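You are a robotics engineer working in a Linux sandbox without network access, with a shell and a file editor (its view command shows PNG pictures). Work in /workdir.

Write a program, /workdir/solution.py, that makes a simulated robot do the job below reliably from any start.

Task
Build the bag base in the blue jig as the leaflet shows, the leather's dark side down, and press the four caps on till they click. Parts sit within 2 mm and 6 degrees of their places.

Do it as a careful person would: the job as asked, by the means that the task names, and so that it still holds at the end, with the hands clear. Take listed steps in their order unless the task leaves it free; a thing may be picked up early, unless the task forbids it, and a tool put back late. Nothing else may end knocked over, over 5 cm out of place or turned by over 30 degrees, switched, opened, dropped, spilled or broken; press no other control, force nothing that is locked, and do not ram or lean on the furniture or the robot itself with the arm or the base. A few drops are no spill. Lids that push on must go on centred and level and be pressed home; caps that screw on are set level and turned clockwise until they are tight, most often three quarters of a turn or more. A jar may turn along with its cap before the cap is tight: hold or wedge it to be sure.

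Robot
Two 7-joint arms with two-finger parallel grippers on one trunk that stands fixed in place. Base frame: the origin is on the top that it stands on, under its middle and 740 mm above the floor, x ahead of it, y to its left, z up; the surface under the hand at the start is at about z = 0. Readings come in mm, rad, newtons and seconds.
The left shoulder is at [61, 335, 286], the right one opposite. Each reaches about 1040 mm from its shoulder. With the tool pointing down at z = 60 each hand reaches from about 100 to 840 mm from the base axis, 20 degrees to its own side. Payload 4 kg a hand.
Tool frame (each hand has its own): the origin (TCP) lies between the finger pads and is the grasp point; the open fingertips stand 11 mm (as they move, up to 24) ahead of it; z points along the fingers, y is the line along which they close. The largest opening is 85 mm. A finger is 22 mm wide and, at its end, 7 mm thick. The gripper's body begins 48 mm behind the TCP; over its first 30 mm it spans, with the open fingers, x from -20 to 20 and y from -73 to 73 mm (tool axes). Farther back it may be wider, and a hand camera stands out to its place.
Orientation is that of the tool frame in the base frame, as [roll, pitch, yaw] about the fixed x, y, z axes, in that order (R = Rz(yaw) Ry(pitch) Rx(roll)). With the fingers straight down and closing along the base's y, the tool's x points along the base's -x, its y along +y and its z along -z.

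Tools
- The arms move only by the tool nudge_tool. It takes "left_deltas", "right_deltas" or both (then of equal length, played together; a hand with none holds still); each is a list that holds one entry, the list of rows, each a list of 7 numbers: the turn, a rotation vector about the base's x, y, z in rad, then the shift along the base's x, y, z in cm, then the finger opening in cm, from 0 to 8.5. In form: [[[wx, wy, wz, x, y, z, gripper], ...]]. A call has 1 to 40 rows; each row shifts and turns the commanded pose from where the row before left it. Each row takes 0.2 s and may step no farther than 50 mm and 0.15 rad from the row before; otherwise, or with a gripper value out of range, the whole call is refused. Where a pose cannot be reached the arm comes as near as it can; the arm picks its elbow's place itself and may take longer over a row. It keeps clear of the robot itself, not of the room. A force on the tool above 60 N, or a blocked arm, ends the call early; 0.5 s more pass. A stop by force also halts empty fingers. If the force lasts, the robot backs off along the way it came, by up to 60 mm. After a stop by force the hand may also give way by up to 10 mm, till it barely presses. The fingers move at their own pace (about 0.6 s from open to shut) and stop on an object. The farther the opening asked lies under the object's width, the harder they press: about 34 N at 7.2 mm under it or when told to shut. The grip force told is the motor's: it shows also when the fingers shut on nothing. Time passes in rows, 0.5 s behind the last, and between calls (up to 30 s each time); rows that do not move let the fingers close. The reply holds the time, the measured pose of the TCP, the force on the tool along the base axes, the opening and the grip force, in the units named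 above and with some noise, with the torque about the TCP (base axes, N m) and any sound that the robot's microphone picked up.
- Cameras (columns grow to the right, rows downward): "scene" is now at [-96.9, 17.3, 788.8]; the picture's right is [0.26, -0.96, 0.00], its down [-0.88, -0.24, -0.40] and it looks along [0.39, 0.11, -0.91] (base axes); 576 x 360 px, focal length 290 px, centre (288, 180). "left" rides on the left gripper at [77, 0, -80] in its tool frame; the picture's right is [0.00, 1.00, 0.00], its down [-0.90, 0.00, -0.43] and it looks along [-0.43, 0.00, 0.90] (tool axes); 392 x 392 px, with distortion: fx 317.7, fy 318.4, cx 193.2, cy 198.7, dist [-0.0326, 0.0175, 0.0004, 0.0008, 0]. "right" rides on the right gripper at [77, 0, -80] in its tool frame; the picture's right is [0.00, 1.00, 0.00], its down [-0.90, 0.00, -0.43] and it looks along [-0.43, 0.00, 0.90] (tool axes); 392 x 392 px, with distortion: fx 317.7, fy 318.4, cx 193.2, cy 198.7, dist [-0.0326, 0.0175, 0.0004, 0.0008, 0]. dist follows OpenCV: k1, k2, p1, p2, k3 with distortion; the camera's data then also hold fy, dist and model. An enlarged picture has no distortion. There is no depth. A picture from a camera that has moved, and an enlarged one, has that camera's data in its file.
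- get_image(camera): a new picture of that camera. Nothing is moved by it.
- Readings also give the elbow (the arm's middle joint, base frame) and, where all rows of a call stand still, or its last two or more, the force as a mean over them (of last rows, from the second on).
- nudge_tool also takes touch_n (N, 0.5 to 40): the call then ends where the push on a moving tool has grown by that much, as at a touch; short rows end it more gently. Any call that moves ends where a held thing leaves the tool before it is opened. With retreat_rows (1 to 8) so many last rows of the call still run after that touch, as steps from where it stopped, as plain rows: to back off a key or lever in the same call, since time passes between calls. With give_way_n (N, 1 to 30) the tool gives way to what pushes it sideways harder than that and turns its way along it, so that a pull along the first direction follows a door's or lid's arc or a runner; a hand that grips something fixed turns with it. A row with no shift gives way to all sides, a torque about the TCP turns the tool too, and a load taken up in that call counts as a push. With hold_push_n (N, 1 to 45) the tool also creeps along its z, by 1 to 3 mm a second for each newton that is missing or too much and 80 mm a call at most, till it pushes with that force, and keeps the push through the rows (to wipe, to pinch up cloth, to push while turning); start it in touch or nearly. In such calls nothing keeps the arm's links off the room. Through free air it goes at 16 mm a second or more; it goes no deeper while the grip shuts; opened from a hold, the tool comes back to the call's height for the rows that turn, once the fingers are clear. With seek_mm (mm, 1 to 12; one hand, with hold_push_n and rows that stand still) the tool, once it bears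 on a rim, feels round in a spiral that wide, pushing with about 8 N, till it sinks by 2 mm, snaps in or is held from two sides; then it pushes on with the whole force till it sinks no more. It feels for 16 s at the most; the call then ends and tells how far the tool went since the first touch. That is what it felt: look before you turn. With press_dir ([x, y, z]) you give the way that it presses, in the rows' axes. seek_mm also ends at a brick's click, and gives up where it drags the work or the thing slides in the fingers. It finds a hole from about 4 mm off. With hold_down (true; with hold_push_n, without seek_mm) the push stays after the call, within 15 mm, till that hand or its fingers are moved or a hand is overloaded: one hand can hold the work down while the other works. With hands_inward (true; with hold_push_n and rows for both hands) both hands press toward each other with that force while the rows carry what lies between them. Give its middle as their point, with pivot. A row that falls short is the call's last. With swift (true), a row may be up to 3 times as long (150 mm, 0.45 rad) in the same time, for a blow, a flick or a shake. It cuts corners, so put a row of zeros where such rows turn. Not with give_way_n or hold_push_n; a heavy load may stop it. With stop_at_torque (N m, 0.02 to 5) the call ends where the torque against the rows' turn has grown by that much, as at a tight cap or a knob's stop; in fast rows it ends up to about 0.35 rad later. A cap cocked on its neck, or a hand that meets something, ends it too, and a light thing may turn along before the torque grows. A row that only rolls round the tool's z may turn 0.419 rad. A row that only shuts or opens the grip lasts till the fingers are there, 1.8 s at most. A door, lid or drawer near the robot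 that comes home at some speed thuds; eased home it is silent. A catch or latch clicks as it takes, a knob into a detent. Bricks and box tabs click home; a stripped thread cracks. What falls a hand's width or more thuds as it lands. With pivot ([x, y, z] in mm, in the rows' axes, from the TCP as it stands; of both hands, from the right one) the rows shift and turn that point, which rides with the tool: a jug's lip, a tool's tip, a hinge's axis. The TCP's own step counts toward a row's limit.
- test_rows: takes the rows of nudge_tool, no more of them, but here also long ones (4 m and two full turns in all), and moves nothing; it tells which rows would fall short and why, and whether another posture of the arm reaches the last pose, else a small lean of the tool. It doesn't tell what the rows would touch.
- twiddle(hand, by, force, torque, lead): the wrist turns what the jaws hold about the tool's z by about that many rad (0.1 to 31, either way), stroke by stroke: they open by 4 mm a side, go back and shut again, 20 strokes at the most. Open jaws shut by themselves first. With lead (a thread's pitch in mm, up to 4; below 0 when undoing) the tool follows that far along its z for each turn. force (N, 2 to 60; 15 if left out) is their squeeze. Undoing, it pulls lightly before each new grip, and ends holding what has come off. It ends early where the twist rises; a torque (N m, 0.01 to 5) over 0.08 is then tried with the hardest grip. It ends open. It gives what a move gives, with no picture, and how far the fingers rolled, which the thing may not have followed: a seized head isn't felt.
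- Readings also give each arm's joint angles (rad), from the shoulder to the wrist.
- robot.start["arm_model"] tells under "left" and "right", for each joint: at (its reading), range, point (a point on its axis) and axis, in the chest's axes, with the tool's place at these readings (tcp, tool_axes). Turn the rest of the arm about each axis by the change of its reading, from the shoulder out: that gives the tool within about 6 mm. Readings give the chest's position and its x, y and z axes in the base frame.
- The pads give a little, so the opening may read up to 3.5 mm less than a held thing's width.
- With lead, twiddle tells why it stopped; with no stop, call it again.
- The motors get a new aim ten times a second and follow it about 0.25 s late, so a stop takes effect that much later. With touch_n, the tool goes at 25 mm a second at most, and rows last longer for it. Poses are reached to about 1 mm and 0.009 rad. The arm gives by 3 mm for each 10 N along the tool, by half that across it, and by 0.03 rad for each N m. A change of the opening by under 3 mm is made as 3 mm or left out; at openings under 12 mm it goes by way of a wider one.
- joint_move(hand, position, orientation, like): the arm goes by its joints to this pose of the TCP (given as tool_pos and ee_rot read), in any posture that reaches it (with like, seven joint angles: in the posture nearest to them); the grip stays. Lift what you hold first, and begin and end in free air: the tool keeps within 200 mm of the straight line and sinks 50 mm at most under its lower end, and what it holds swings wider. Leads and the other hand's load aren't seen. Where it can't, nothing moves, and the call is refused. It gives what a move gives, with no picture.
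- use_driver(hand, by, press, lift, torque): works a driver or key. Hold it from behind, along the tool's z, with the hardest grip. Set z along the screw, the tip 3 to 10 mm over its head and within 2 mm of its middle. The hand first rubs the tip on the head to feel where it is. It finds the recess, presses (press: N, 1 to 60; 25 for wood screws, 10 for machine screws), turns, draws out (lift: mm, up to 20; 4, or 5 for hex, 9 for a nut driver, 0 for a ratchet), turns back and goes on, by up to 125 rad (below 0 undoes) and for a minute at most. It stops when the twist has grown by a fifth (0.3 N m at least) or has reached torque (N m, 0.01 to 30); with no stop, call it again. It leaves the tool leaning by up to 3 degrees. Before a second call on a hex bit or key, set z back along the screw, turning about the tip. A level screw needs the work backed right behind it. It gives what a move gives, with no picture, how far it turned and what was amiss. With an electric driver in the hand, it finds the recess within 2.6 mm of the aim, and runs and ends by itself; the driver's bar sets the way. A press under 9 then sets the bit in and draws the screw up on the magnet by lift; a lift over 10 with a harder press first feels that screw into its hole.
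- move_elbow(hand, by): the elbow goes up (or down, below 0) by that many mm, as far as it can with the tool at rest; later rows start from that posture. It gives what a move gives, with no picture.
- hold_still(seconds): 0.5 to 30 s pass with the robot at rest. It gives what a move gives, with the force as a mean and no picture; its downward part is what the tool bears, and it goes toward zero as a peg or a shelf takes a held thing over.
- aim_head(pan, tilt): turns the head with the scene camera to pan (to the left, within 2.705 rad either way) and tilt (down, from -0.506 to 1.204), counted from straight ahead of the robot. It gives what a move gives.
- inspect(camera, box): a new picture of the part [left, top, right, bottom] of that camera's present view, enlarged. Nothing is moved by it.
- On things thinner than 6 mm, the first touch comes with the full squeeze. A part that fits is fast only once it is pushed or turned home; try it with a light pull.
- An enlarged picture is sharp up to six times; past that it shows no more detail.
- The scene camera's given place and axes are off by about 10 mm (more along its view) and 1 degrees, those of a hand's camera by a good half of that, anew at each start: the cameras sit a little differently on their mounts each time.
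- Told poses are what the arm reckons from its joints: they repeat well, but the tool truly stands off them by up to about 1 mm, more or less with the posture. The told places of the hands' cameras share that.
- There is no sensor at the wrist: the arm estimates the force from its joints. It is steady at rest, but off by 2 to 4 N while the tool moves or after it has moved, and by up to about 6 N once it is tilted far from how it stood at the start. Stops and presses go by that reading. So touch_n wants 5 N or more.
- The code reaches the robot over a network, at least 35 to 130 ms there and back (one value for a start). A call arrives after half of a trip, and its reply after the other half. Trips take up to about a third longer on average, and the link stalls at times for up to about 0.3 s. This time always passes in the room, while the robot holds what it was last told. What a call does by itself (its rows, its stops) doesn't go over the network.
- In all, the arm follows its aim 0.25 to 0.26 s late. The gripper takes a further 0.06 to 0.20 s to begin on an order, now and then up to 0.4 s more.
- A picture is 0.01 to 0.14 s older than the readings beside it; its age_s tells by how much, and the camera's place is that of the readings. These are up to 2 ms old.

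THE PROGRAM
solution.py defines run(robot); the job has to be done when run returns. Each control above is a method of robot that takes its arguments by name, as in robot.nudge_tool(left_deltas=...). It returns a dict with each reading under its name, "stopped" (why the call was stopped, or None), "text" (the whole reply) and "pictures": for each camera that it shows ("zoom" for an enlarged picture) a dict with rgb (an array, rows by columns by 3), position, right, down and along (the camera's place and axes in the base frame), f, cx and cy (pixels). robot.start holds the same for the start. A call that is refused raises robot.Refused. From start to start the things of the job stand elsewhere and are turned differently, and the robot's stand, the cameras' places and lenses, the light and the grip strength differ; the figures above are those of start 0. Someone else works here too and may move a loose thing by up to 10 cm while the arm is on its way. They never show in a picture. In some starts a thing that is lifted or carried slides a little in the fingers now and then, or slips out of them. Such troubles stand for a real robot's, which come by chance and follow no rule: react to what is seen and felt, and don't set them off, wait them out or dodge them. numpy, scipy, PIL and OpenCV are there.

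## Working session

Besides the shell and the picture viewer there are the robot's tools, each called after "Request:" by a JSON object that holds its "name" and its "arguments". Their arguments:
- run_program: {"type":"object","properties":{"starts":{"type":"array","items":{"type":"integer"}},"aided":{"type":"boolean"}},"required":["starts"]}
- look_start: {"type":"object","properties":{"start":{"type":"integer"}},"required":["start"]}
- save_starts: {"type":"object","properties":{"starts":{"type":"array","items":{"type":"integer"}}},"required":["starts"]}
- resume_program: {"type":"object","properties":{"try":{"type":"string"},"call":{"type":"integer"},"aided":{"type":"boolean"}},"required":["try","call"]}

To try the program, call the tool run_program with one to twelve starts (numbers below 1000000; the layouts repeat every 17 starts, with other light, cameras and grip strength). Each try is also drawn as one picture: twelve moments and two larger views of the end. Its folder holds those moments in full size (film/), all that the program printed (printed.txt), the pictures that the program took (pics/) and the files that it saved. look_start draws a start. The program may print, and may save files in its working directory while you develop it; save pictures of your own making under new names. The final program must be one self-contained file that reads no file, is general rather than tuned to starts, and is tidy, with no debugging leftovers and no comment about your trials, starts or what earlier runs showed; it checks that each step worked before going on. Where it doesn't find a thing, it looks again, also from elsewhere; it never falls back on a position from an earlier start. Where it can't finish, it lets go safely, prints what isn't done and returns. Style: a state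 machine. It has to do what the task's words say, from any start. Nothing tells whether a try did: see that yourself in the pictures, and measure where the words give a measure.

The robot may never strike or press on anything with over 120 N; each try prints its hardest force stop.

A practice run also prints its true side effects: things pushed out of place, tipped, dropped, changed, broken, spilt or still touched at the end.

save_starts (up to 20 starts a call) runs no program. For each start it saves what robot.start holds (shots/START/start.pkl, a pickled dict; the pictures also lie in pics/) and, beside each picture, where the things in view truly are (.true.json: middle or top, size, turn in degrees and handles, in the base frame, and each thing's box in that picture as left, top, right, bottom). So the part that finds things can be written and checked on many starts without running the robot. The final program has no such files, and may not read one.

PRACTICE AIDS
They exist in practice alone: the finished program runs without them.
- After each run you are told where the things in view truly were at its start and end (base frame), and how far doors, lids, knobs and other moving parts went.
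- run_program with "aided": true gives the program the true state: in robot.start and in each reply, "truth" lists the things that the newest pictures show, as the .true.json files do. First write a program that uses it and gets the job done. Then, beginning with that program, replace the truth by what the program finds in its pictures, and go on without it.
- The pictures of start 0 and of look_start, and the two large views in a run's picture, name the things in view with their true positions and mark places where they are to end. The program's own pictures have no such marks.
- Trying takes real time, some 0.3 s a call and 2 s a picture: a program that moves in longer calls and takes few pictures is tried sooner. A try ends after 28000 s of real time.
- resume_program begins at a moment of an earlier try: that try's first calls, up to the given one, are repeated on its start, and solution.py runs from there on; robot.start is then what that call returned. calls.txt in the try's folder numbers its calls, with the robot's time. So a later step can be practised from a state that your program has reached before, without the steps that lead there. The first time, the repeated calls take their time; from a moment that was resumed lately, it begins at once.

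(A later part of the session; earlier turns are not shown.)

```bash
cd /workdir && ls && wc -l src/* dbg.py dev.py && cat mk.sh && cat src/00_head.py src/10_geom.py src/20_picture.py
```

```text
__pycache__
cal0.py
conv.py
dbg.py
dev.py
e1.py
e2.py
e3.py
e4.py
e5.py
e6.py
e7.py
kin.py
m0.py
mk.sh
mont.py
pics
runs
shots
solution.py
src
start0
t1.py
t2.py
t3.py
t4.py
t5.py
t6.py
t7.py
t8.py
vis0.py
xlib.py
   68 src/00_head.py
  104 src/10_geom.py
   62 src/20_picture.py
   77 src/22_find.py
  219 src/24_fit.py
  200 src/30_arm.py
  501 src/40_build.py
   71 dbg.py
   28 dev.py
 1330 total
#!/bin/bash
cd /workdir
if [ "$1" = clean ]; then cat src/*.py > solution.py; else cat src/*.py dbg.py > solution.py; fi
python -m py_compile solution.py && (python -m pyflakes solution.py 2>/dev/null | head)
"""Build the bag base in the blue jig: four feet, three panels, four caps.

The scene camera finds the parts roughly. The hand cameras, calibrated on the
jig's pockets, measure them and their places finely. A state machine (class
Builder) looks at the jig, fetches the next part, fits it and checks it.
Lengths are in mm, angles in rad, forces in N.
"""

from dataclasses import dataclass
from functools import cached_property

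import cv2
import numpy as np
from scipy.optimize import least_squares
from scipy.spatial.transform import Rotation

# Heights over the table.
BOARD_TOP = 9.0
JIG_TOP = 28.0
POCKET_FLOOR = 23.0

# Sizes of the parts.
JIG_SIZE = np.array([240.0, 90.0])
PANEL_SIZE = np.array([200.0, 56.0])
PANEL_CORNER = 13.0
PANELS = {"leather": 4.0, "stiffener": 3.0, "lining": 3.0}  # thicknesses, in the leaflet's order
PATTERN = np.array([[75.0, 15, 0], [75, -15, 0], [-75, 15, 0], [-75, -15, 0]])  # pockets and holes
POCKET_RADIUS = 8.0
HOLE_RADIUS = 2.7
HEAD_RADIUS = 7.5
HEAD_HEIGHT = 8.0
PIN_RADIUS = 2.0
PIN_LENGTH = 16.0
HEAD_TOP = POCKET_FLOOR + HEAD_HEIGHT
PIN_TOP = HEAD_TOP + PIN_LENGTH
STACK_TOPS = HEAD_TOP + np.cumsum([0.0, *PANELS.values()])  # with no, one, two and three panels on
CAP_RADIUS = 7.5
CAP_CROWN_RADIUS = 7.0
CAP_HEIGHT = 7.6

# Colours, counted from the board's wood: redness, yellowness, and how far each may stray.
TINTS = {
    "board": (-0.1, 0.0, 0.27, 0.14),
    "jig": (-0.55, -0.75, 0.45, 0.3),
    "leather": (0.3, 0.16, 0.18, 0.17),
    "stiffener": (-0.18, -0.35, 0.16, 0.075),
    "lining": (0.87, -0.35, 0.4, 0.3),
}
BRASS_YELLOWNESS = 0.36

# The hand.
FINGERTIP = 24.0  # from the TCP to the closed fingertips, the point that poses here stand for
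DOWN = np.diag([-1.0, 1.0, -1.0])
UP = np.array([0.0, 0.0, 1.0])
WRIST_LENGTH = 333.5  # from the fingertips back to the wrist's middle
WRIST_REACH = (245.0, 730.0)  # least and greatest distance of the wrist from the shoulder
TRAVEL_HEIGHT = 70.0
OVERVIEW_HEIGHT = 310.0  # clears all that stands on the table
GATES = {"left": (280.0, 120.0, 200.0), "right": (280.0, -120.0, 200.0)}  # on the way to and from the parks
PARKS = {"left": (400.0, 450.0, 430.0), "right": (420.0, -420.0, 430.0)}
WORK_MIDDLE, WORK_HALF = (270.0, -20.0), (250.0, 560.0)  # the part of the table that is searched
MOST_SETBACKS = 40


class Setback(Exception):
    """A step did not work; the state machine looks again and goes on from there."""


# ---------------------------------------------------------------- geometry

def unit(v):
    return v / np.linalg.norm(v, axis=-1, keepdims=True)


def heading(angle):
    angle = np.asarray(angle, float)
    return np.stack([np.cos(angle), np.sin(angle), np.zeros_like(angle)], -1)


def wrap(angle, period=2 * np.pi):
    return (angle + period / 2) % period - period / 2


def level_distance(a, b):
    return float(np.hypot(a[0] - b[0], a[1] - b[1]))


def at_height(point, z):
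    return np.array([point[0], point[1], z], float)


@dataclass
class Frame:
    """A place and three axes (the columns of R)."""
    p: np.ndarray
    R: np.ndarray

    @staticmethod
    def level(point, yaw=0.0):
        return Frame(np.array(point, float), Rotation.from_rotvec(UP * yaw).as_matrix())

    @property
    def yaw(self):
        return float(np.arctan2(self.R[1, 0], self.R[0, 0]))

    @property
    def tilt(self):
        return float(np.arccos(np.clip(self.R[2, 2], -1, 1)))

    def outer(self, points):
        return self.p + np.asarray(points, float) @ self.R.T

    def inner(self, points):
        return (np.asarray(points, float) - self.p) @ self.R

    def times(self, other):
        return Frame(self.outer(other.p), self.R @ other.R)

    def inverse(self):
        return Frame(-self.p @ self.R, self.R.T)

    def moved(self, step):
        """This frame shifted by step[:3] and turned by step[3:], along its own axes."""
        return self.times(Frame(np.asarray(step[:3], float), Rotation.from_rotvec(step[3:6]).as_matrix()))


def pose(point, yaw, lean=0.0, roll=0.0):
    """A hand's pose: the fingertips' place, then yaw, lean (camera side up) and roll."""
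    return np.array([*point, yaw, lean, roll], float)


def hand_frame(hand_pose):
    return Frame(hand_pose[:3].copy(), Rotation.from_euler("ZYX", hand_pose[3:]).as_matrix() @ DOWN)


def hand_pose(frame, near_yaw):
    yaw, lean, roll = Rotation.from_matrix(frame.R @ DOWN).as_euler("ZYX")
    return pose(frame.p, near_yaw + wrap(yaw - near_yaw), lean, roll)


def raised(start, by):
    return start + np.array([0, 0, by, 0, 0, 0])


def finger_rise(gap):
    """How far the fingertips draw back from their closed place at this opening."""
    return 57.0 - np.sqrt(57.15 ** 2 - (gap / 2 - 6) ** 2)


def hand_points(gap):
    """Points on the outside of the fingers and of the gripper's body, in the hand's frame."""
    sections = ((0, 11, 7), (8, 11, 9), (20, 11, 14), (38, 20, 25), (70, 20, 35))  # height, half width, thickness
    fingers = [(x, side * (gap / 2 + y), -height - finger_rise(gap)) for height, half, thickness in sections
               for x in np.linspace(-half, half, 5) for y in (0, thickness / 2, thickness) for side in (-1, 1)]
    body = [46 * heading(angle) - UP * height for angle in np.arange(12) * np.pi / 6 for height in range(100, 240, 20)]
    return np.array(fingers + body)


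def clearance(points, boxes):
    """The least distance of the points from boxes, each given by its top's frame and its half size."""
    least = np.inf
    for top, half in boxes:
        local = top.inner(points)
        least = min(least, np.maximum((np.abs(local[:, :2]) - half).max(1), local[:, 2]).min())
    return least


def around(point, half):
    """The corners of a level square round a point."""
    return point + half * np.array([[1, 1, 0], [1, -1, 0], [-1, 1, 0], [-1, -1, 0]])


# ---------------------------------------------------------------- pictures

def told_camera(data):
    axes = np.array([data["right"], data["down"], data["along"]], float).T
    return Frame(np.array(data["position"], float), Rotation.from_matrix(axes).as_matrix())


class Picture:
    """A picture with its camera; `error` is how the camera truly stands off its told place."""

    def __init__(self, data, told, error, wood=np.ones(3)):
        self.rgb = np.asarray(data["rgb"], np.float32)
        self.told = told
        self.camera = self.told.moved(error)
        self.focal = np.array([data["f"], data.get("fy", data["f"])], float)
        self.middle = np.array([data["cx"], data["cy"]], float) - 0.5
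        self.size = np.array(self.rgb.shape[1::-1])
        self.wood = np.asarray(wood, np.float32)

    @cached_property
    def slopes(self):
        """The colours' change from pixel to pixel, to the right and downward."""
        smooth = cv2.GaussianBlur(self.rgb, (0, 0), 1.0 if self.focal[0] < 1000 else 1.4)
        return np.gradient(smooth, axis=1), np.gradient(smooth, axis=0)

    def project(self, points):
        seen = self.camera.inner(points)
        return self.middle + self.focal * seen[..., :2] / np.maximum(seen[..., 2:], 1.0)

    def rays(self, pixels):
        flat = (np.asarray(pixels, float) - self.middle) / self.focal
        return unit(np.concatenate([flat, np.ones_like(flat[..., :1])], -1) @ self.camera.R.T)

    def on_plane(self, pixels, z):
        rays = self.rays(pixels)
        return self.camera.p + rays * (z - self.camera.p[2]) / rays[..., 2:]

    def shows(self, points, margin=2):
        pixels = self.project(points)
        return np.all((pixels >= margin) & (pixels <= self.size - 1 - margin), axis=-1)

    def sample(self, points):
        """The colours at a two-dimensional array of points."""
        pixels = self.project(points).astype(np.float32)
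        return cv2.remap(self.rgb, pixels[..., 0], pixels[..., 1], cv2.INTER_LINEAR, borderMode=cv2.BORDER_REPLICATE)

    def pixels_per_mm(self, point):
        return float(self.focal[0] / self.camera.inner(point)[2])

    def plan(self, frame, half, scale):
        """The frame's xy plane seen from straight above: colours, and each pixel's point."""
        xs, ys = (np.arange(-h, h + 1e-6, 1 / scale) for h in np.broadcast_to(half, 2))
        grid = np.stack([*np.meshgrid(xs, ys), np.zeros((len(ys), len(xs)))], -1)
        points = frame.outer(grid)
        return self.sample(points), points

    def tints(self, colours):
        """Redness and yellowness (logs of R/G and G/B), counted from those of the board's wood."""
        logs = np.log(colours + 4.0) - np.log(self.wood + 4.0)
        return logs[..., 0] - logs[..., 1], logs[..., 1] - logs[..., 2]
```

```bash
cd /workdir && cat src/22_find.py src/24_fit.py
```

```text
# ---------------------------------------------------------------- finding things roughly

def likeness(picture, colours, kind):
    """From 0 to 1: how well the colours agree with those of this kind of thing."""
    red, yellow = picture.tints(colours)
    if kind == "foot":
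        return np.clip((yellow - BRASS_YELLOWNESS) * 8 + 0.5, 0, 1) * (red < 0.6)
    own_red, own_yellow, red_spread, yellow_spread = TINTS[kind]
    return np.exp(-(((red - own_red) / red_spread) ** 2 + ((yellow - own_yellow) / yellow_spread) ** 2) ** 2)


def likeness_plan(pictures, kind, middle, half, scale):
    """The likeness over a level patch, put together from the pictures, and each pixel's point."""
    plan = 0.0
    for picture in pictures:
        colours, points = picture.plan(Frame.level(middle), half, scale)
        plan = np.maximum(plan, picture.shows(points) * likeness(picture, colours, kind))
    return plan.astype(np.float32), points


def find_slab(pictures, kind, middle, half):
    """The frame of the jig or of a panel, from its colour and size; None where it isn't seen."""
    size = JIG_SIZE if kind == "jig" else PANEL_SIZE
    scale, border = 0.5, 8.0
    plan, points = likeness_plan(pictures, kind, middle, half, scale)
    reach = int((np.hypot(*size) / 2 + border) * scale)
    xs, ys = np.meshgrid(*[np.arange(-reach, reach + 1) / scale] * 2)

    def rectangle(yaw, size):
        beyond = np.maximum(np.abs(xs * np.cos(yaw) + ys * np.sin(yaw)) - size[0] / 2,
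                            np.abs(ys * np.cos(yaw) - xs * np.sin(yaw)) - size[1] / 2)
        return np.clip(0.5 - beyond * scale, 0, 1)

    def best_place(yaw):
        inside = rectangle(yaw, size)
        around = rectangle(yaw, size + 2 * border) - inside
        if kind == "jig":
            inside -= rectangle(yaw, PANEL_SIZE)  # where panels may cover it
        pattern = (inside / inside.sum() - around / around.sum()).astype(np.float32)
        _, score, _, (column, row) = cv2.minMaxLoc(cv2.filter2D(plan, -1, pattern, borderType=cv2.BORDER_CONSTANT))
        return score, yaw, row, column

    yaw = max(map(best_place, np.arange(0, np.pi, 0.1)))[1]
    score, yaw, row, column = max(map(best_place, yaw + np.linspace(-0.07, 0.07, 11)))
    return Frame.level(points[row, column], yaw % np.pi) if score > 0.45 else None


def find_small(picture, kind, middle, half):
    """Places that may hold a foot or a cap, each with a score: spots that differ from all round them."""
    colours, points = picture.plan(Frame.level(middle), half, 1.0)
    brass = cv2.GaussianBlur(likeness(picture, colours, "foot").astype(np.float32), (0, 0), 3)
    if kind == "foot":
        score = brass
    else:
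        light = np.log(colours.mean(-1) + 8)
        detail = np.abs(cv2.GaussianBlur(light, (0, 0), 1) - cv2.GaussianBlur(light, (0, 0), 3))
        traits = cv2.GaussianBlur(np.dstack([*picture.tints(colours), 0.4 * light, 3 * detail]), (0, 0), 3.5)
        shifts = np.rint(20 * heading(np.arange(16) * np.pi / 8)[:, :2]).astype(int)
        score = np.min([np.linalg.norm(traits - np.roll(traits, shift, (0, 1)), axis=-1) for shift in shifts], axis=0)
        wood = cv2.GaussianBlur(likeness(picture, colours, "board").astype(np.float32), (0, 0), 3)
        on_wood = np.median([np.roll(wood, shift, (0, 1)) for shift in shifts], axis=0) * (1 - wood)
        score = np.tanh(4 * score) * (1 + on_wood) * (cv2.dilate(brass, np.ones((15, 15))) < 0.15)
    score = score * picture.shows(points, 8 * picture.pixels_per_mm(middle))
    peaks = (score > 0.3) & (score == cv2.dilate(score, np.ones((19, 19))))
    return list(zip(score[peaks], points[peaks]))


def learn_wood(pictures, jig):
    """The colour of the board round the jig, as this camera gives it."""
    samples = []
    for picture in pictures:
        colours, points = picture.plan(jig, JIG_SIZE / 2 + 30, 0.5)
        beside = np.any(np.abs(jig.inner(points)[..., :2]) > JIG_SIZE / 2 + 10, axis=-1)
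        samples.append(colours[beside & picture.shows(points) & (colours.max(-1) < 250)])
    return np.median(np.concatenate(samples), axis=0)


# ---------------------------------------------------------------- measuring things finely

@dataclass
class Outline:
    """Points on a thing's edges, in its own frame, with counterclockwise tangents.

    `contrast` weighs the colours' change outward across the edge; None takes any change.
    """
    points: np.ndarray
    tangents: np.ndarray
    contrast: tuple = None

    def __add__(self, other):
        return Outline(np.vstack([self.points, other.points]), np.vstack([self.tangents, other.tangents]),
                       self.contrast)

    def only(self, chosen):
        return Outline(self.points[chosen], self.tangents[chosen], self.contrast)

    def seen(self, picture, frame):
        """The points' pixels and outward directions in the picture."""
        pixels = picture.project(frame.outer(self.points))
        along = unit(picture.project(frame.outer(self.points + 0.1 * self.tangents)) - pixels)
        return pixels, along[:, ::-1] * [-1, 1]

    def slopes(self, picture):
        if self.contrast is None:
            return picture.slopes
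        return [(slope @ np.float32(self.contrast))[..., None] for slope in picture.slopes]

    def strength(self, slopes):
        return np.linalg.norm(slopes, axis=-1) if self.contrast is None else slopes[..., 0]


def circles(middles, radius, contrast=None, count=48):
    angles = np.arange(count) * 2 * np.pi / count
    middles = np.reshape(middles, (-1, 1, 3))
    return Outline((middles + radius * heading(angles)).reshape(-1, 3),
                   np.tile(heading(angles + np.pi / 2), (len(middles), 1)), contrast)


def panel_outline():
    """The holes and the straight edges of a panel's upper face."""
    outline = circles(PATTERN, HOLE_RADIUS, count=24)
    for quarter in range(4):
        outward, along = heading(quarter * np.pi / 2), heading((quarter + 1) * np.pi / 2)
        distance, half = PANEL_SIZE[quarter % 2] / 2, PANEL_SIZE[1 - quarter % 2] / 2 - PANEL_CORNER
        steps = np.arange(-half, half, 2.5)[:, None]
        outline += Outline(outward * distance + along * steps, along + 0 * steps)
    return outline


POCKET = circles(np.zeros(3), POCKET_RADIUS, contrast=(-0.5, 0.0, 1.0))
HEAD = circles(np.zeros(3), HEAD_RADIUS)
PIN = circles(np.zeros(3), PIN_RADIUS, contrast=(0.0, -1.0, 0.0), count=32)
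CROWN = circles(np.zeros(3), CAP_CROWN_RADIUS)
PANEL = panel_outline()


def match(picture, frame, outline, reach):
    """The frame, shifted in its plane by up to `reach`, at which the picture shows the outline best."""
    scale = picture.pixels_per_mm(frame.p)
    shrink = min(1.0, 4.0 / scale)
    span = int(reach * scale * shrink) + 1
    slopes = [np.atleast_3d(cv2.resize(s, None, fx=shrink, fy=shrink, interpolation=cv2.INTER_AREA))
              for s in outline.slopes(picture)]
    soft = 2 * np.median(np.hypot(*slopes)) + 0.5
    damping = np.sqrt((slopes[0] ** 2 + slopes[1] ** 2).sum(-1, keepdims=True)) + 2 * soft
    across, down = (np.pad(s / damping, ((2 * span,) * 2, (2 * span,) * 2, (0, 0))) for s in slopes)
    pixels, normals = outline.seen(picture, frame)
    score = np.zeros((2 * span + 1,) * 2, np.float32)
    for (x, y), (nx, ny) in zip(np.rint((pixels + 0.5) * shrink - 0.5).astype(int) + span, np.float32(normals)):
        window = np.s_[max(y, 0):y + 2 * span + 1, max(x, 0):x + 2 * span + 1]
        if across[window].shape[:2] == score.shape:
            strength = outline.strength(across[window] * nx + down[window] * ny)
            score += strength * np.abs(strength)
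    shift = (np.array(cv2.minMaxLoc(score)[3]) - span) / shrink
    return Frame(picture.on_plane(picture.project(frame.p) + shift, frame.p[2]), frame.R)


def trace(picture, frame, outline, width):
    """Looks across each point of the outline for the strongest edge within `width`.

    Gives the points in view, the edges' pixels, their normals, and which edges run the outline's way.
    """
    outline = outline.only(picture.shows(frame.outer(outline.points), 4))
    if not len(outline.points):
        return outline.points, np.zeros((0, 2)), np.zeros((0, 2)), np.zeros(0, bool)
    pixels, normals = outline.seen(picture, frame)
    steps = np.linspace(-1, 1, 33) * max(width * picture.pixels_per_mm(frame.p), 2.5)
    grid = np.float32(pixels[:, None] + steps[:, None] * normals[:, None])
    across, down = (np.atleast_3d(cv2.remap(s, grid[..., 0], grid[..., 1], cv2.INTER_CUBIC))
                    for s in outline.slopes(picture))
    nx, ny = normals.T[..., None, None]
    strength = outline.strength(across * nx + down * ny)
    each, best = np.arange(len(pixels)), np.argmax(strength[:, 1:-1], axis=1) + 1
    before, peak, after = (strength[each, best + k] for k in (-1, 0, 1))
    between = np.clip((after - before) / (2 * np.maximum(2 * peak - before - after, 1e-6)), -1, 1)
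    offsets = steps[best] + between * (steps[1] - steps[0])
    aligned = peak > 2 * np.abs(outline.strength(down * nx - across * ny)[each, best])
    return outline.points, pixels + offsets[:, None] * normals, normals, aligned


def fit(pictures, frame, outline, free, widths=(1.5, 0.7, 0.6)):
    """Fits the outline to the pictures' edges; `free` names the ways it may move, from "xyzuvw" (shifts, turns).

    Gives the frame and the share of the outline that the pictures bear out.
    """
    axes = np.diag([1, 1, 1] + [1 / np.abs(outline.points).max()] * 3)[["xyzuvw".index(way) for way in free]]
    scales = [picture.pixels_per_mm(frame.p) for picture in pictures]

    def misses(step):
        moved = frame.moved(step @ axes)
        return np.concatenate([np.sum((picture.project(moved.outer(points)) - edges) * normals, -1) / max(scale * 0.2, 0.8)
                               for picture, scale, (points, edges, normals, _) in zip(pictures, scales, traces)])

    for width in widths:
        traces = [trace(picture, frame, outline, width) for picture in pictures]
        aligned = np.concatenate([traced[3] for traced in traces])
        if aligned.sum() < 12:
            return frame, 0.0
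        step = least_squares(lambda s: np.append(misses(s)[aligned], 0.1 * s), np.zeros(len(free)),
                             loss="cauchy", f_scale=max(0.6, width / 2), max_nfev=30).x
        support = float(np.mean(aligned & (np.abs(misses(step)) < 1)))
        frame = frame.moved(step @ axes)
    return frame, support


def locate(picture, frame, outline, reach, free="xy"):
    return fit([picture], match(picture, frame, outline, reach), outline, free)


def locate_circle(picture, point, outline, reach):
    """As locate, for a level circle at a known height, which may look a little larger or smaller than it is."""
    frame, support = locate(picture, Frame.level(point), outline, reach, "xyz")
    return Frame.level(picture.on_plane(picture.project(frame.p), point[2])), support


def pattern_frame(places):
    """The level frame that lays the hole pattern best on these four places."""
    middle = np.mean(places, axis=0)
    turn = np.sum(((places - middle) @ [1, 1j, 0]) * (PATTERN @ [1, -1j, 0]))
    return Frame.level(middle, np.angle(turn))


def calibrate_camera(sights, jig, error):
    """Finds a hand camera's error and the jig's frame from sights (picture, pocket's number, pixel)."""
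    def misses(x):
        pockets = Frame.level((x[6], x[7], JIG_TOP), x[8]).outer(PATTERN)
        for picture, _, _ in sights:
            picture.camera = picture.told.moved(x[:6])
        return np.concatenate([x[:3] / 100, x[3:6] * 5]
                              + [picture.project(pockets[k]) - pixel for picture, k, pixel in sights])

    x = least_squares(misses, [*error, *jig.p[:2], jig.yaw], loss="soft_l1", f_scale=0.4, x_scale="jac").x
    return x[:6], Frame.level((x[6], x[7], JIG_TOP), x[8]), float(np.std(misses(x)[6:]))


def axis_frame(point, yaw, tilt):
    """The frame of a round part whose axis is tilted from upright toward the heading `yaw`."""
    return Frame(np.array(point, float), Rotation.from_euler("ZY", [yaw, tilt]).as_matrix())


def fit_brass(pictures, near):
    """Lays a foot's silhouette, at any tilt, on the brass near this point. Gives its frame and the support."""
    rim = heading(np.arange(24) * np.pi / 12)
    head = np.vstack([rim * HEAD_RADIUS, rim * HEAD_RADIUS - UP * (HEAD_HEIGHT - 1), rim * 6.6 - UP * HEAD_HEIGHT])
    pin = np.vstack([rim * PIN_RADIUS, rim * PIN_RADIUS + UP * (PIN_LENGTH - 2.5), rim + UP * PIN_LENGTH])
    ways = heading(np.arange(120) * np.pi / 60)[:, :2].T
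    borders = []
    for picture in pictures:
        brass = likeness(picture, cv2.GaussianBlur(picture.rgb, (0, 0), 1), "foot") > 0.5
        scale = picture.pixels_per_mm(near)
        lines = [line[:, 0] for line in cv2.findContours(np.uint8(brass), cv2.RETR_EXTERNAL, cv2.CHAIN_APPROX_NONE)[0]
                 if cv2.contourArea(line) > 8 * scale ** 2
                 and np.linalg.norm(line[:, 0].mean(0) - picture.project(near)) < 18 * scale]
        if not lines:
            return None, 0.0
        border = np.vstack(lines)
        borders.append((picture, scale, border[::len(border) // 70 + 1]))

    def misses(x):
        frame = axis_frame(x[:3], x[3], x[4])
        return np.concatenate([
            np.min([np.max(border @ ways - np.max(picture.project(frame.outer(shape)) @ ways, axis=0), axis=1)
                    for shape in (head, pin)], axis=0) / scale for picture, scale, border in borders])

    starts = [(yaw, np.pi / 2) for yaw in np.arange(8) * np.pi / 4] + [(0.0, 0.1)]
    best = min((least_squares(misses, [*near, *start], loss="soft_l1", f_scale=0.4, x_scale=[1, 1, 1, 0.1, 0.1],
                              max_nfev=25) for start in starts), key=lambda result: result.cost)
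    return axis_frame(best.x[:3], *best.x[3:]), float(np.mean(np.abs(best.fun) < 0.7))


def match_in_space(pictures, near, outline, free):
    """Finds a level circle of unknown height in two pictures taken from different places."""
    first = match(pictures[0], Frame.level(near), outline, 10)
    ray = pictures[0].rays(pictures[0].project(first.p))
    guesses = [Frame.level(first.p + ray * (z - first.p[2]) / ray[2]) for z in np.arange(5.0, 56.0, 2.0)]
    return max((fit(pictures, guess, outline, free) for guess in guesses), key=lambda found: found[1])


def measure_foot(pictures, near):
    """A foot's frame (on its axis, where the pin leaves the head), or None."""
    rough, share = fit_brass(pictures, near)
    if rough is None:
        return None
    if rough.tilt < 0.9:
        frame, support = match_in_space(pictures, rough.p, HEAD, "xyzuv")
        if support > 0.6:
            return frame
    return rough if share > 0.6 else None


def measure_cap(pictures, near):
    """A cap's frame (in the middle of its crown), or None."""
    frame, support = match_in_space(pictures, near, CROWN, "xyz")
    return frame if support > 0.55 else None
```

```bash
cd /workdir && cat src/30_arm.py dbg.py dev.py
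```

```text
# ---------------------------------------------------------------- robot

class Camera:
    """Takes enlarged pictures of chosen places."""

    def __init__(self, robot, name):
        self.robot = robot
        self.name = name
        self.lens = robot.start["pictures"][name]
        self.error = np.zeros(6)
        self.wood = np.ones(3)

    def picture(self, told, points=None):
        """A picture of these points (or of the whole view) by the camera at its told place."""
        view = Picture(self.lens, told, self.error)
        low, high = np.zeros(2), view.size.astype(float)
        if points is not None:
            pixels = view.project(np.reshape(points, (-1, 3)))
            span = np.clip(np.max(np.ptp(pixels, axis=0) / view.size), 1 / 6, 1) * view.size
            low = np.clip((pixels.min(0) + pixels.max(0) - span) / 2, 0, view.size - span)
            high = low + span
        reply = self.robot.inspect(camera=self.name, box=[int(round(v)) for v in (*low, *high)])
        return Picture(reply["pictures"]["zoom"], told, self.error, self.wood)


class Arm:
    """One arm with its gripper and camera. Heights are over the table as this arm feels it."""

    def __init__(self, robot, name):
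        self.robot = robot
        self.name = name
        self.side = 1 if name == "left" else -1
        self.camera = Camera(robot, name)
        self.reply = robot.start
        self.gap = 85.0
        self.table = 0.0
        self.calibrated = False
        self.parked = self.has_parked = False
        self.shoulder = np.array(robot.start["arm_model"][name]["point"][1]) + robot.start["chest position"]
        self.aim = hand_pose(self.frame, 0.0)
        self.mount = self.frame.inverse().times(told_camera(self.camera.lens))

    # -- readings

    def reading(self, key):
        return self.reply[f"{self.name}_{key}"]

    @property
    def frame(self):
        axes = Rotation.from_euler("xyz", self.reading("ee_rot")).as_matrix()
        return Frame(np.array(self.reading("tool_pos")) + FINGERTIP * axes[:, 2] - UP * self.table, axes)

    @property
    def pose(self):
        return hand_pose(self.frame, self.aim[3])

    @property
    def opening(self):
        return self.reading("finger_gap")

    @property
    def lens_place(self):
        """The camera's true place in the hand."""
        return self.mount.moved(self.camera.error)

    def rest(self):
        self.reply = self.robot.hold_still(seconds=0.5)

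    def look(self, points=None):
        """A picture whose camera is placed by the hand's own reading, so that both agree."""
        self.rest()
        return self.camera.picture(self.frame.times(self.mount), points)

    # -- reach

    def bearing(self, point):
        return float(np.arctan2(point[1] - self.shoulder[1], point[0] - self.shoulder[0]))

    def wound(self, point, yaw):
        """The same yaw, in the turn that the wrist's last joint can take at this point."""
        middle = self.bearing(point) + self.side * np.pi
        return middle + wrap(yaw - middle)

    def comfort(self, target):
        """How far (mm) the wrist stays from being too near the shoulder or too far from it."""
        wrist = hand_frame(target).outer([0, 0, -WRIST_LENGTH])
        distance = np.linalg.norm(wrist - self.shoulder)
        return min(distance - WRIST_REACH[0], WRIST_REACH[1] - distance)

    def reaches(self, *path):
        rows = self.rows(path, step=150.0, turn=0.6)
        text = self.robot.test_rows(**{f"{self.name}_deltas": [rows]})["text"]
        return "fall short" not in text

    # -- moves

    def rows(self, path, step, turn=0.13):
        poses = [self.aim]
        for target in path:
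            start = poses[-1]
            swing = np.abs(target[3:] - start[3:])
            length = np.linalg.norm(target[:3] - start[:3]) + FINGERTIP * swing[1:].sum()
            count = int(max(np.ceil(length / step), np.ceil(np.linalg.norm(swing) / turn), len(poses) == 1))
            poses += [start + (target - start) * (k + 1) / count for k in range(count)]
        frames = [hand_frame(p).moved([0, 0, -FINGERTIP, 0, 0, 0]) for p in poses]
        return [[*Rotation.from_matrix(b.R @ a.R.T).as_rotvec().tolist(), *((b.p - a.p) / 10).tolist(), self.gap / 10]
                for a, b in zip(frames, frames[1:])]

    def play(self, rows, **options):
        self.parked = False
        self.reply = self.robot.nudge_tool(**{f"{self.name}_deltas": [rows]}, **options)
        return self.reply["stopped"]

    def move(self, *path, step=30.0):
        """Go through free air along these poses."""
        for _ in range(2):
            rows = self.rows(path, step)
            stopped = None
            while rows and not stopped:
                stopped = self.play(rows[:40])
                rows = rows[40:]
            self.aim = path[-1].copy()
            miss = self.pose - self.aim
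            if not stopped and np.linalg.norm(miss[:3]) < 2.5 and np.abs(miss[3:]).max() < 0.025:
                return
            self.aim = self.pose
            if stopped:
                raise Setback(f"the {self.name} arm was stopped: {stopped}")
            path = path[-1:]
        raise Setback(f"the {self.name} arm fell short")

    def lower(self, z, force=7.0, step=2.5):
        """Go straight down to this height, or to a touch. Tells whether it touched."""
        target = pose(at_height(self.aim, z), *self.aim[3:])
        rows = self.rows([target], step)
        stopped = None
        while rows and not stopped:
            stopped = self.play(rows[:40], touch_n=force)
            rows = rows[40:]
        self.aim[2] = self.pose[2] if stopped else z
        if stopped and "as much as was asked" not in stopped:
            self.aim = self.pose
            raise Setback(f"the {self.name} arm was stopped: {stopped}")
        return bool(stopped)

    def settle(self, target, tolerance=0.3):
        """Come down on a pose again and again, correcting the aim, till the reading agrees."""
        offset = np.zeros(6)
        for attempt in range(7):
            self.move(raised(target + offset, 3) + [0, 0, 0, 0.03 * (attempt > 0), 0, 0], target + offset, step=12.0)
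            miss = self.pose - target
            if np.hypot(miss[0], miss[1]) < tolerance + 0.03 * attempt and abs(miss[3]) < 0.004:
                return
            offset -= miss * (1.0 if attempt == 0 else 0.6)

    def grip(self, gap):
        self.gap = float(gap)
        self.play([[0, 0, 0, 0, 0, 0, self.gap / 10]] * 3)

    def rise(self, z, step=20.0):
        """Go straight up to this height, if lower."""
        if self.aim[2] < z:
            self.move(pose(at_height(self.aim, z), *self.aim[3:]), step=step)

    def route(self, target):
        """The way to a pose: up to the travelling height, across, and down."""
        return [pose(at_height(end, max(end[2], TRAVEL_HEIGHT)), *end[3:]) for end in (self.aim, target)] + [target]

    def travel(self, target):
        self.move(*self.route(target))

    def view(self, point, yaw, distance):
        """The upright pose from which the camera has this point in the middle of its picture."""
        yaw = self.wound(point, yaw)
        lens = hand_frame(pose(np.zeros(3), yaw)).times(self.lens_place)
        return pose(point - lens.outer([0, 0, distance]), yaw)

    def come_out(self):
        if self.parked:
            self.move(pose(GATES[self.name], self.side * np.pi / 2), step=45.0)

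    def park(self):
        """Stand high at the arm's own side with the elbow up, clear of the other arm and of the view."""
        if self.parked:
            return
        home = pose(PARKS[self.name], self.side * np.pi / 2)
        if self.has_parked:
            self.rise(TRAVEL_HEIGHT)
            self.move(pose(at_height(GATES[self.name], max(self.aim[2], GATES[self.name][2])), home[3]), home, step=45.0)
        else:
            self.rise(OVERVIEW_HEIGHT)
        tcp = hand_frame(home).moved([0, 0, -FINGERTIP, 0, 0, 0])
        bearing = self.side * self.bearing(home)
        like = [-bearing, 0.2, 0.0, 1.2, 0.0, 1.7, np.pi / 2 + bearing]
        self.reply = self.robot.joint_move(hand=self.name, position=(tcp.p + UP * self.table).tolist(), like=like,
                                           orientation=Rotation.from_matrix(tcp.R).as_euler("xyz").tolist())
        self.aim = home
        self.parked = self.has_parked = True




# ---- debugging
import time as _time, traceback as _tb
np.set_printoptions(precision=2,suppress=True,linewidth=220)
_log=open('log.txt','w'); _N=[0,None]
def _P(*a): print(f'[{_N[0]}]',*a,file=_log,flush=True)
def _s(x):
    if isinstance(x,Frame): return f'F({x.p} yaw {np.degrees(x.yaw):.2f} tilt {np.degrees(x.tilt):.1f})'
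    if isinstance(x,float): return f'{x:.2f}'
    if isinstance(x,(tuple,list)): return '('+', '.join(_s(v) for v in x[:6])+')'
    if isinstance(x,(Picture,Outline,Arm,Builder)): return ''
    return str(x)
_depth=[0]
def _wrapf(name):
    f=globals()[name]
    def g(*a,**k):
        _depth[0]+=1
        try: r=f(*a,**k)
        finally: _depth[0]-=1
        if _depth[0]==0 or name in('fit_brass','match_in_space'): _P('   ',name,*[v for v in a if isinstance(v,str)],'->',_s(r))
        return r
    globals()[name]=g
for _n in ('fit','locate','locate_circle','find_slab','fit_brass','match_in_space','measure_foot','measure_cap','pattern_frame','calibrate_camera'): _wrapf(_n)
def _wrapm(cls,name,after):
    f=getattr(cls,name)
    def g(self,*a,**k):
        n=_N[0]; r=f(self,*a,**k); _P('  ',name,*after(self,a,r,_N[0]-n)); return r
    g.__name__=name; setattr(cls,name,g)
_wrapm(Arm,'lower',lambda s,a,r,n:(_s(a[0]),r,s.pose,s.reading('wrist_force'),s.opening))
_wrapm(Arm,'settle',lambda s,a,r,n:(n,a[0],(s.pose-a[0])*[1,1,1,1000,1000,1000]))
_wrapm(Arm,'grip',lambda s,a,r,n:(a,s.opening,s.reading('gripper_force')))
_wrapm(Builder,'choose',lambda s,a,r,n:(n,s.arm.name,r[-1]))
import pickle as _pk
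_pic=Camera.picture
def _picture(self,told,points=None):
    p=_pic(self,told,points); reply=_N[1]
    _pk.dump(((p.rgb.astype(np.uint8),told.p,told.R,p.focal,p.middle),self.error,self.wood),open(f'p{_N[0]:04d}.pkl','wb'))
    if self.name!='scene' and _N[0]<0:
        t=told_camera(reply['pictures']['zoom']); _P('      told-hand',t.p-told.p,1000*Rotation.from_matrix(t.R@told.R.T).as_rotvec())
    return p
Camera.picture=_picture
def _state(name):
    f=getattr(Builder,name)
    def g(self,*a):
        _P('==',name,self.arm.name,self.arm.reply['t'],self.feet,self.layers,self.caps,_s(self.held.frame) if self.held else '')
        try: r=f(self,*a)
        except Exception as e:
            _P('!!',type(e).__name__,e)
            if not isinstance(e,Setback): _P(_tb.format_exc())
            raise
        if name=='survey': _P({k:[f.p[:2].round().tolist() for f in v[:6]] for k,v in self.sightings.items()},len(self.bare))
        return r
    g.__name__=name; setattr(Builder,name,g)
for _n in [n for n in 'find_jig survey calibrate inspect seek grasp fit_foot fit_panel fit_cap press set_down recover finish sweep give_up flatten'.split() if hasattr(Builder,n)]: _state(_n)
class _Robot:
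    def __init__(s,r): s._r=r; s.start=r.start; s.Refused=r.Refused; s.truth={}
    def __getattr__(s,n):
        def g(**k):
            _N[0]+=1; r=_N[1]=getattr(s._r,n)(**k)
            if r.get('stopped') and 'as much as was asked' not in r['stopped']: _P('   STOP',r['stopped'])
            for l in r['text'].split('\n'):
                if any(w in l.lower() for w in('sound','click','thud','heard')): _P('   HEARD',l[:200], [x for x in r if x not in s.start])
            T=[(t['name'].split()[-1] if 'panel' not in t['name'] else t['name'].split()[1],*t['centre'],t['yaw'],t['tilt']) for t in r.get('truth',[]) if any(w in t['name'] for w in('foot','cap','panel','jig'))]
            new=[t for t in T if t not in s.truth]
            if new and r.get('pictures'): _P('      truth',' '.join('%s(%g,%g,%g y%g t%g)'%t for t in new)); s.truth.update({t:1 for t in new})
            return r
        return g
_run=run
MOST_SETBACKS=4
def run(robot): _run(_Robot(robot))
import glob, json, pickle, numpy as np, cv2
from PIL import Image
np.set_printoptions(precision=2,suppress=True,linewidth=200)
exec(''.join(open(f).read() for f in sorted(glob.glob('/workdir/src/[0-3]*.py'))))
def mk(t,error=np.zeros(6),wood=np.ones(3)):
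    rgb,p,R,f,m=t
    return Picture(dict(rgb=rgb,f=f[0],fy=f[1],cx=m[0]+.5,cy=m[1]+.5),Frame(p,R),error,wood)
def load(f,error=np.zeros(6),wood=np.ones(3)):
    d=json.load(open(f.replace('.png','.json'))); d['rgb']=np.array(Image.open(f).convert('RGB')); return Picture(d,told_camera(d),error,wood)
def save(f,im): Image.fromarray(np.clip(im,0,255).astype(np.uint8)).save(f)

def pics(run):
    out={}
    for f in sorted(glob.glob(f'/workdir/runs/{run}/p*.pkl')):
        t,e,w=pickle.load(open(f,'rb')); out[int(f.split('/p')[-1][:-4])]=mk(t,e,w)
    return out
def show(ims,cols=5,sc=1.0,f='/tmp/a.png'):
    out=[]
    for k,im in (ims.items() if isinstance(ims,dict) else enumerate(ims)):
        im=im.rgb if isinstance(im,Picture) else im
        im=cv2.resize(np.clip(im,0,255).astype(np.uint8),None,fx=sc,fy=sc,interpolation=cv2.INTER_AREA); cv2.putText(im,str(k),(2,12),0,.45,(255,255,0)); out.append(im)
    h=max(i.shape[0] for i in out); w=max(i.shape[1] for i in out); W=np.zeros((h*((len(out)+cols-1)//cols),w*cols,3),np.uint8)
    for k,i in enumerate(out): W[k//cols*h:k//cols*h+i.shape[0],k%cols*w:k%cols*w+i.shape[1]]=i
    save(f,W)
def draw(pic,frame,outline,col=(255,0,0),im=None):
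    im=np.ascontiguousarray(np.clip(pic.rgb,0,255).astype(np.uint8)) if im is None else im
    for x,y in pic.project(frame.outer(outline.points)): cv2.circle(im,(int(round(x)),int(round(y))),1,col,-1)
    return im
```

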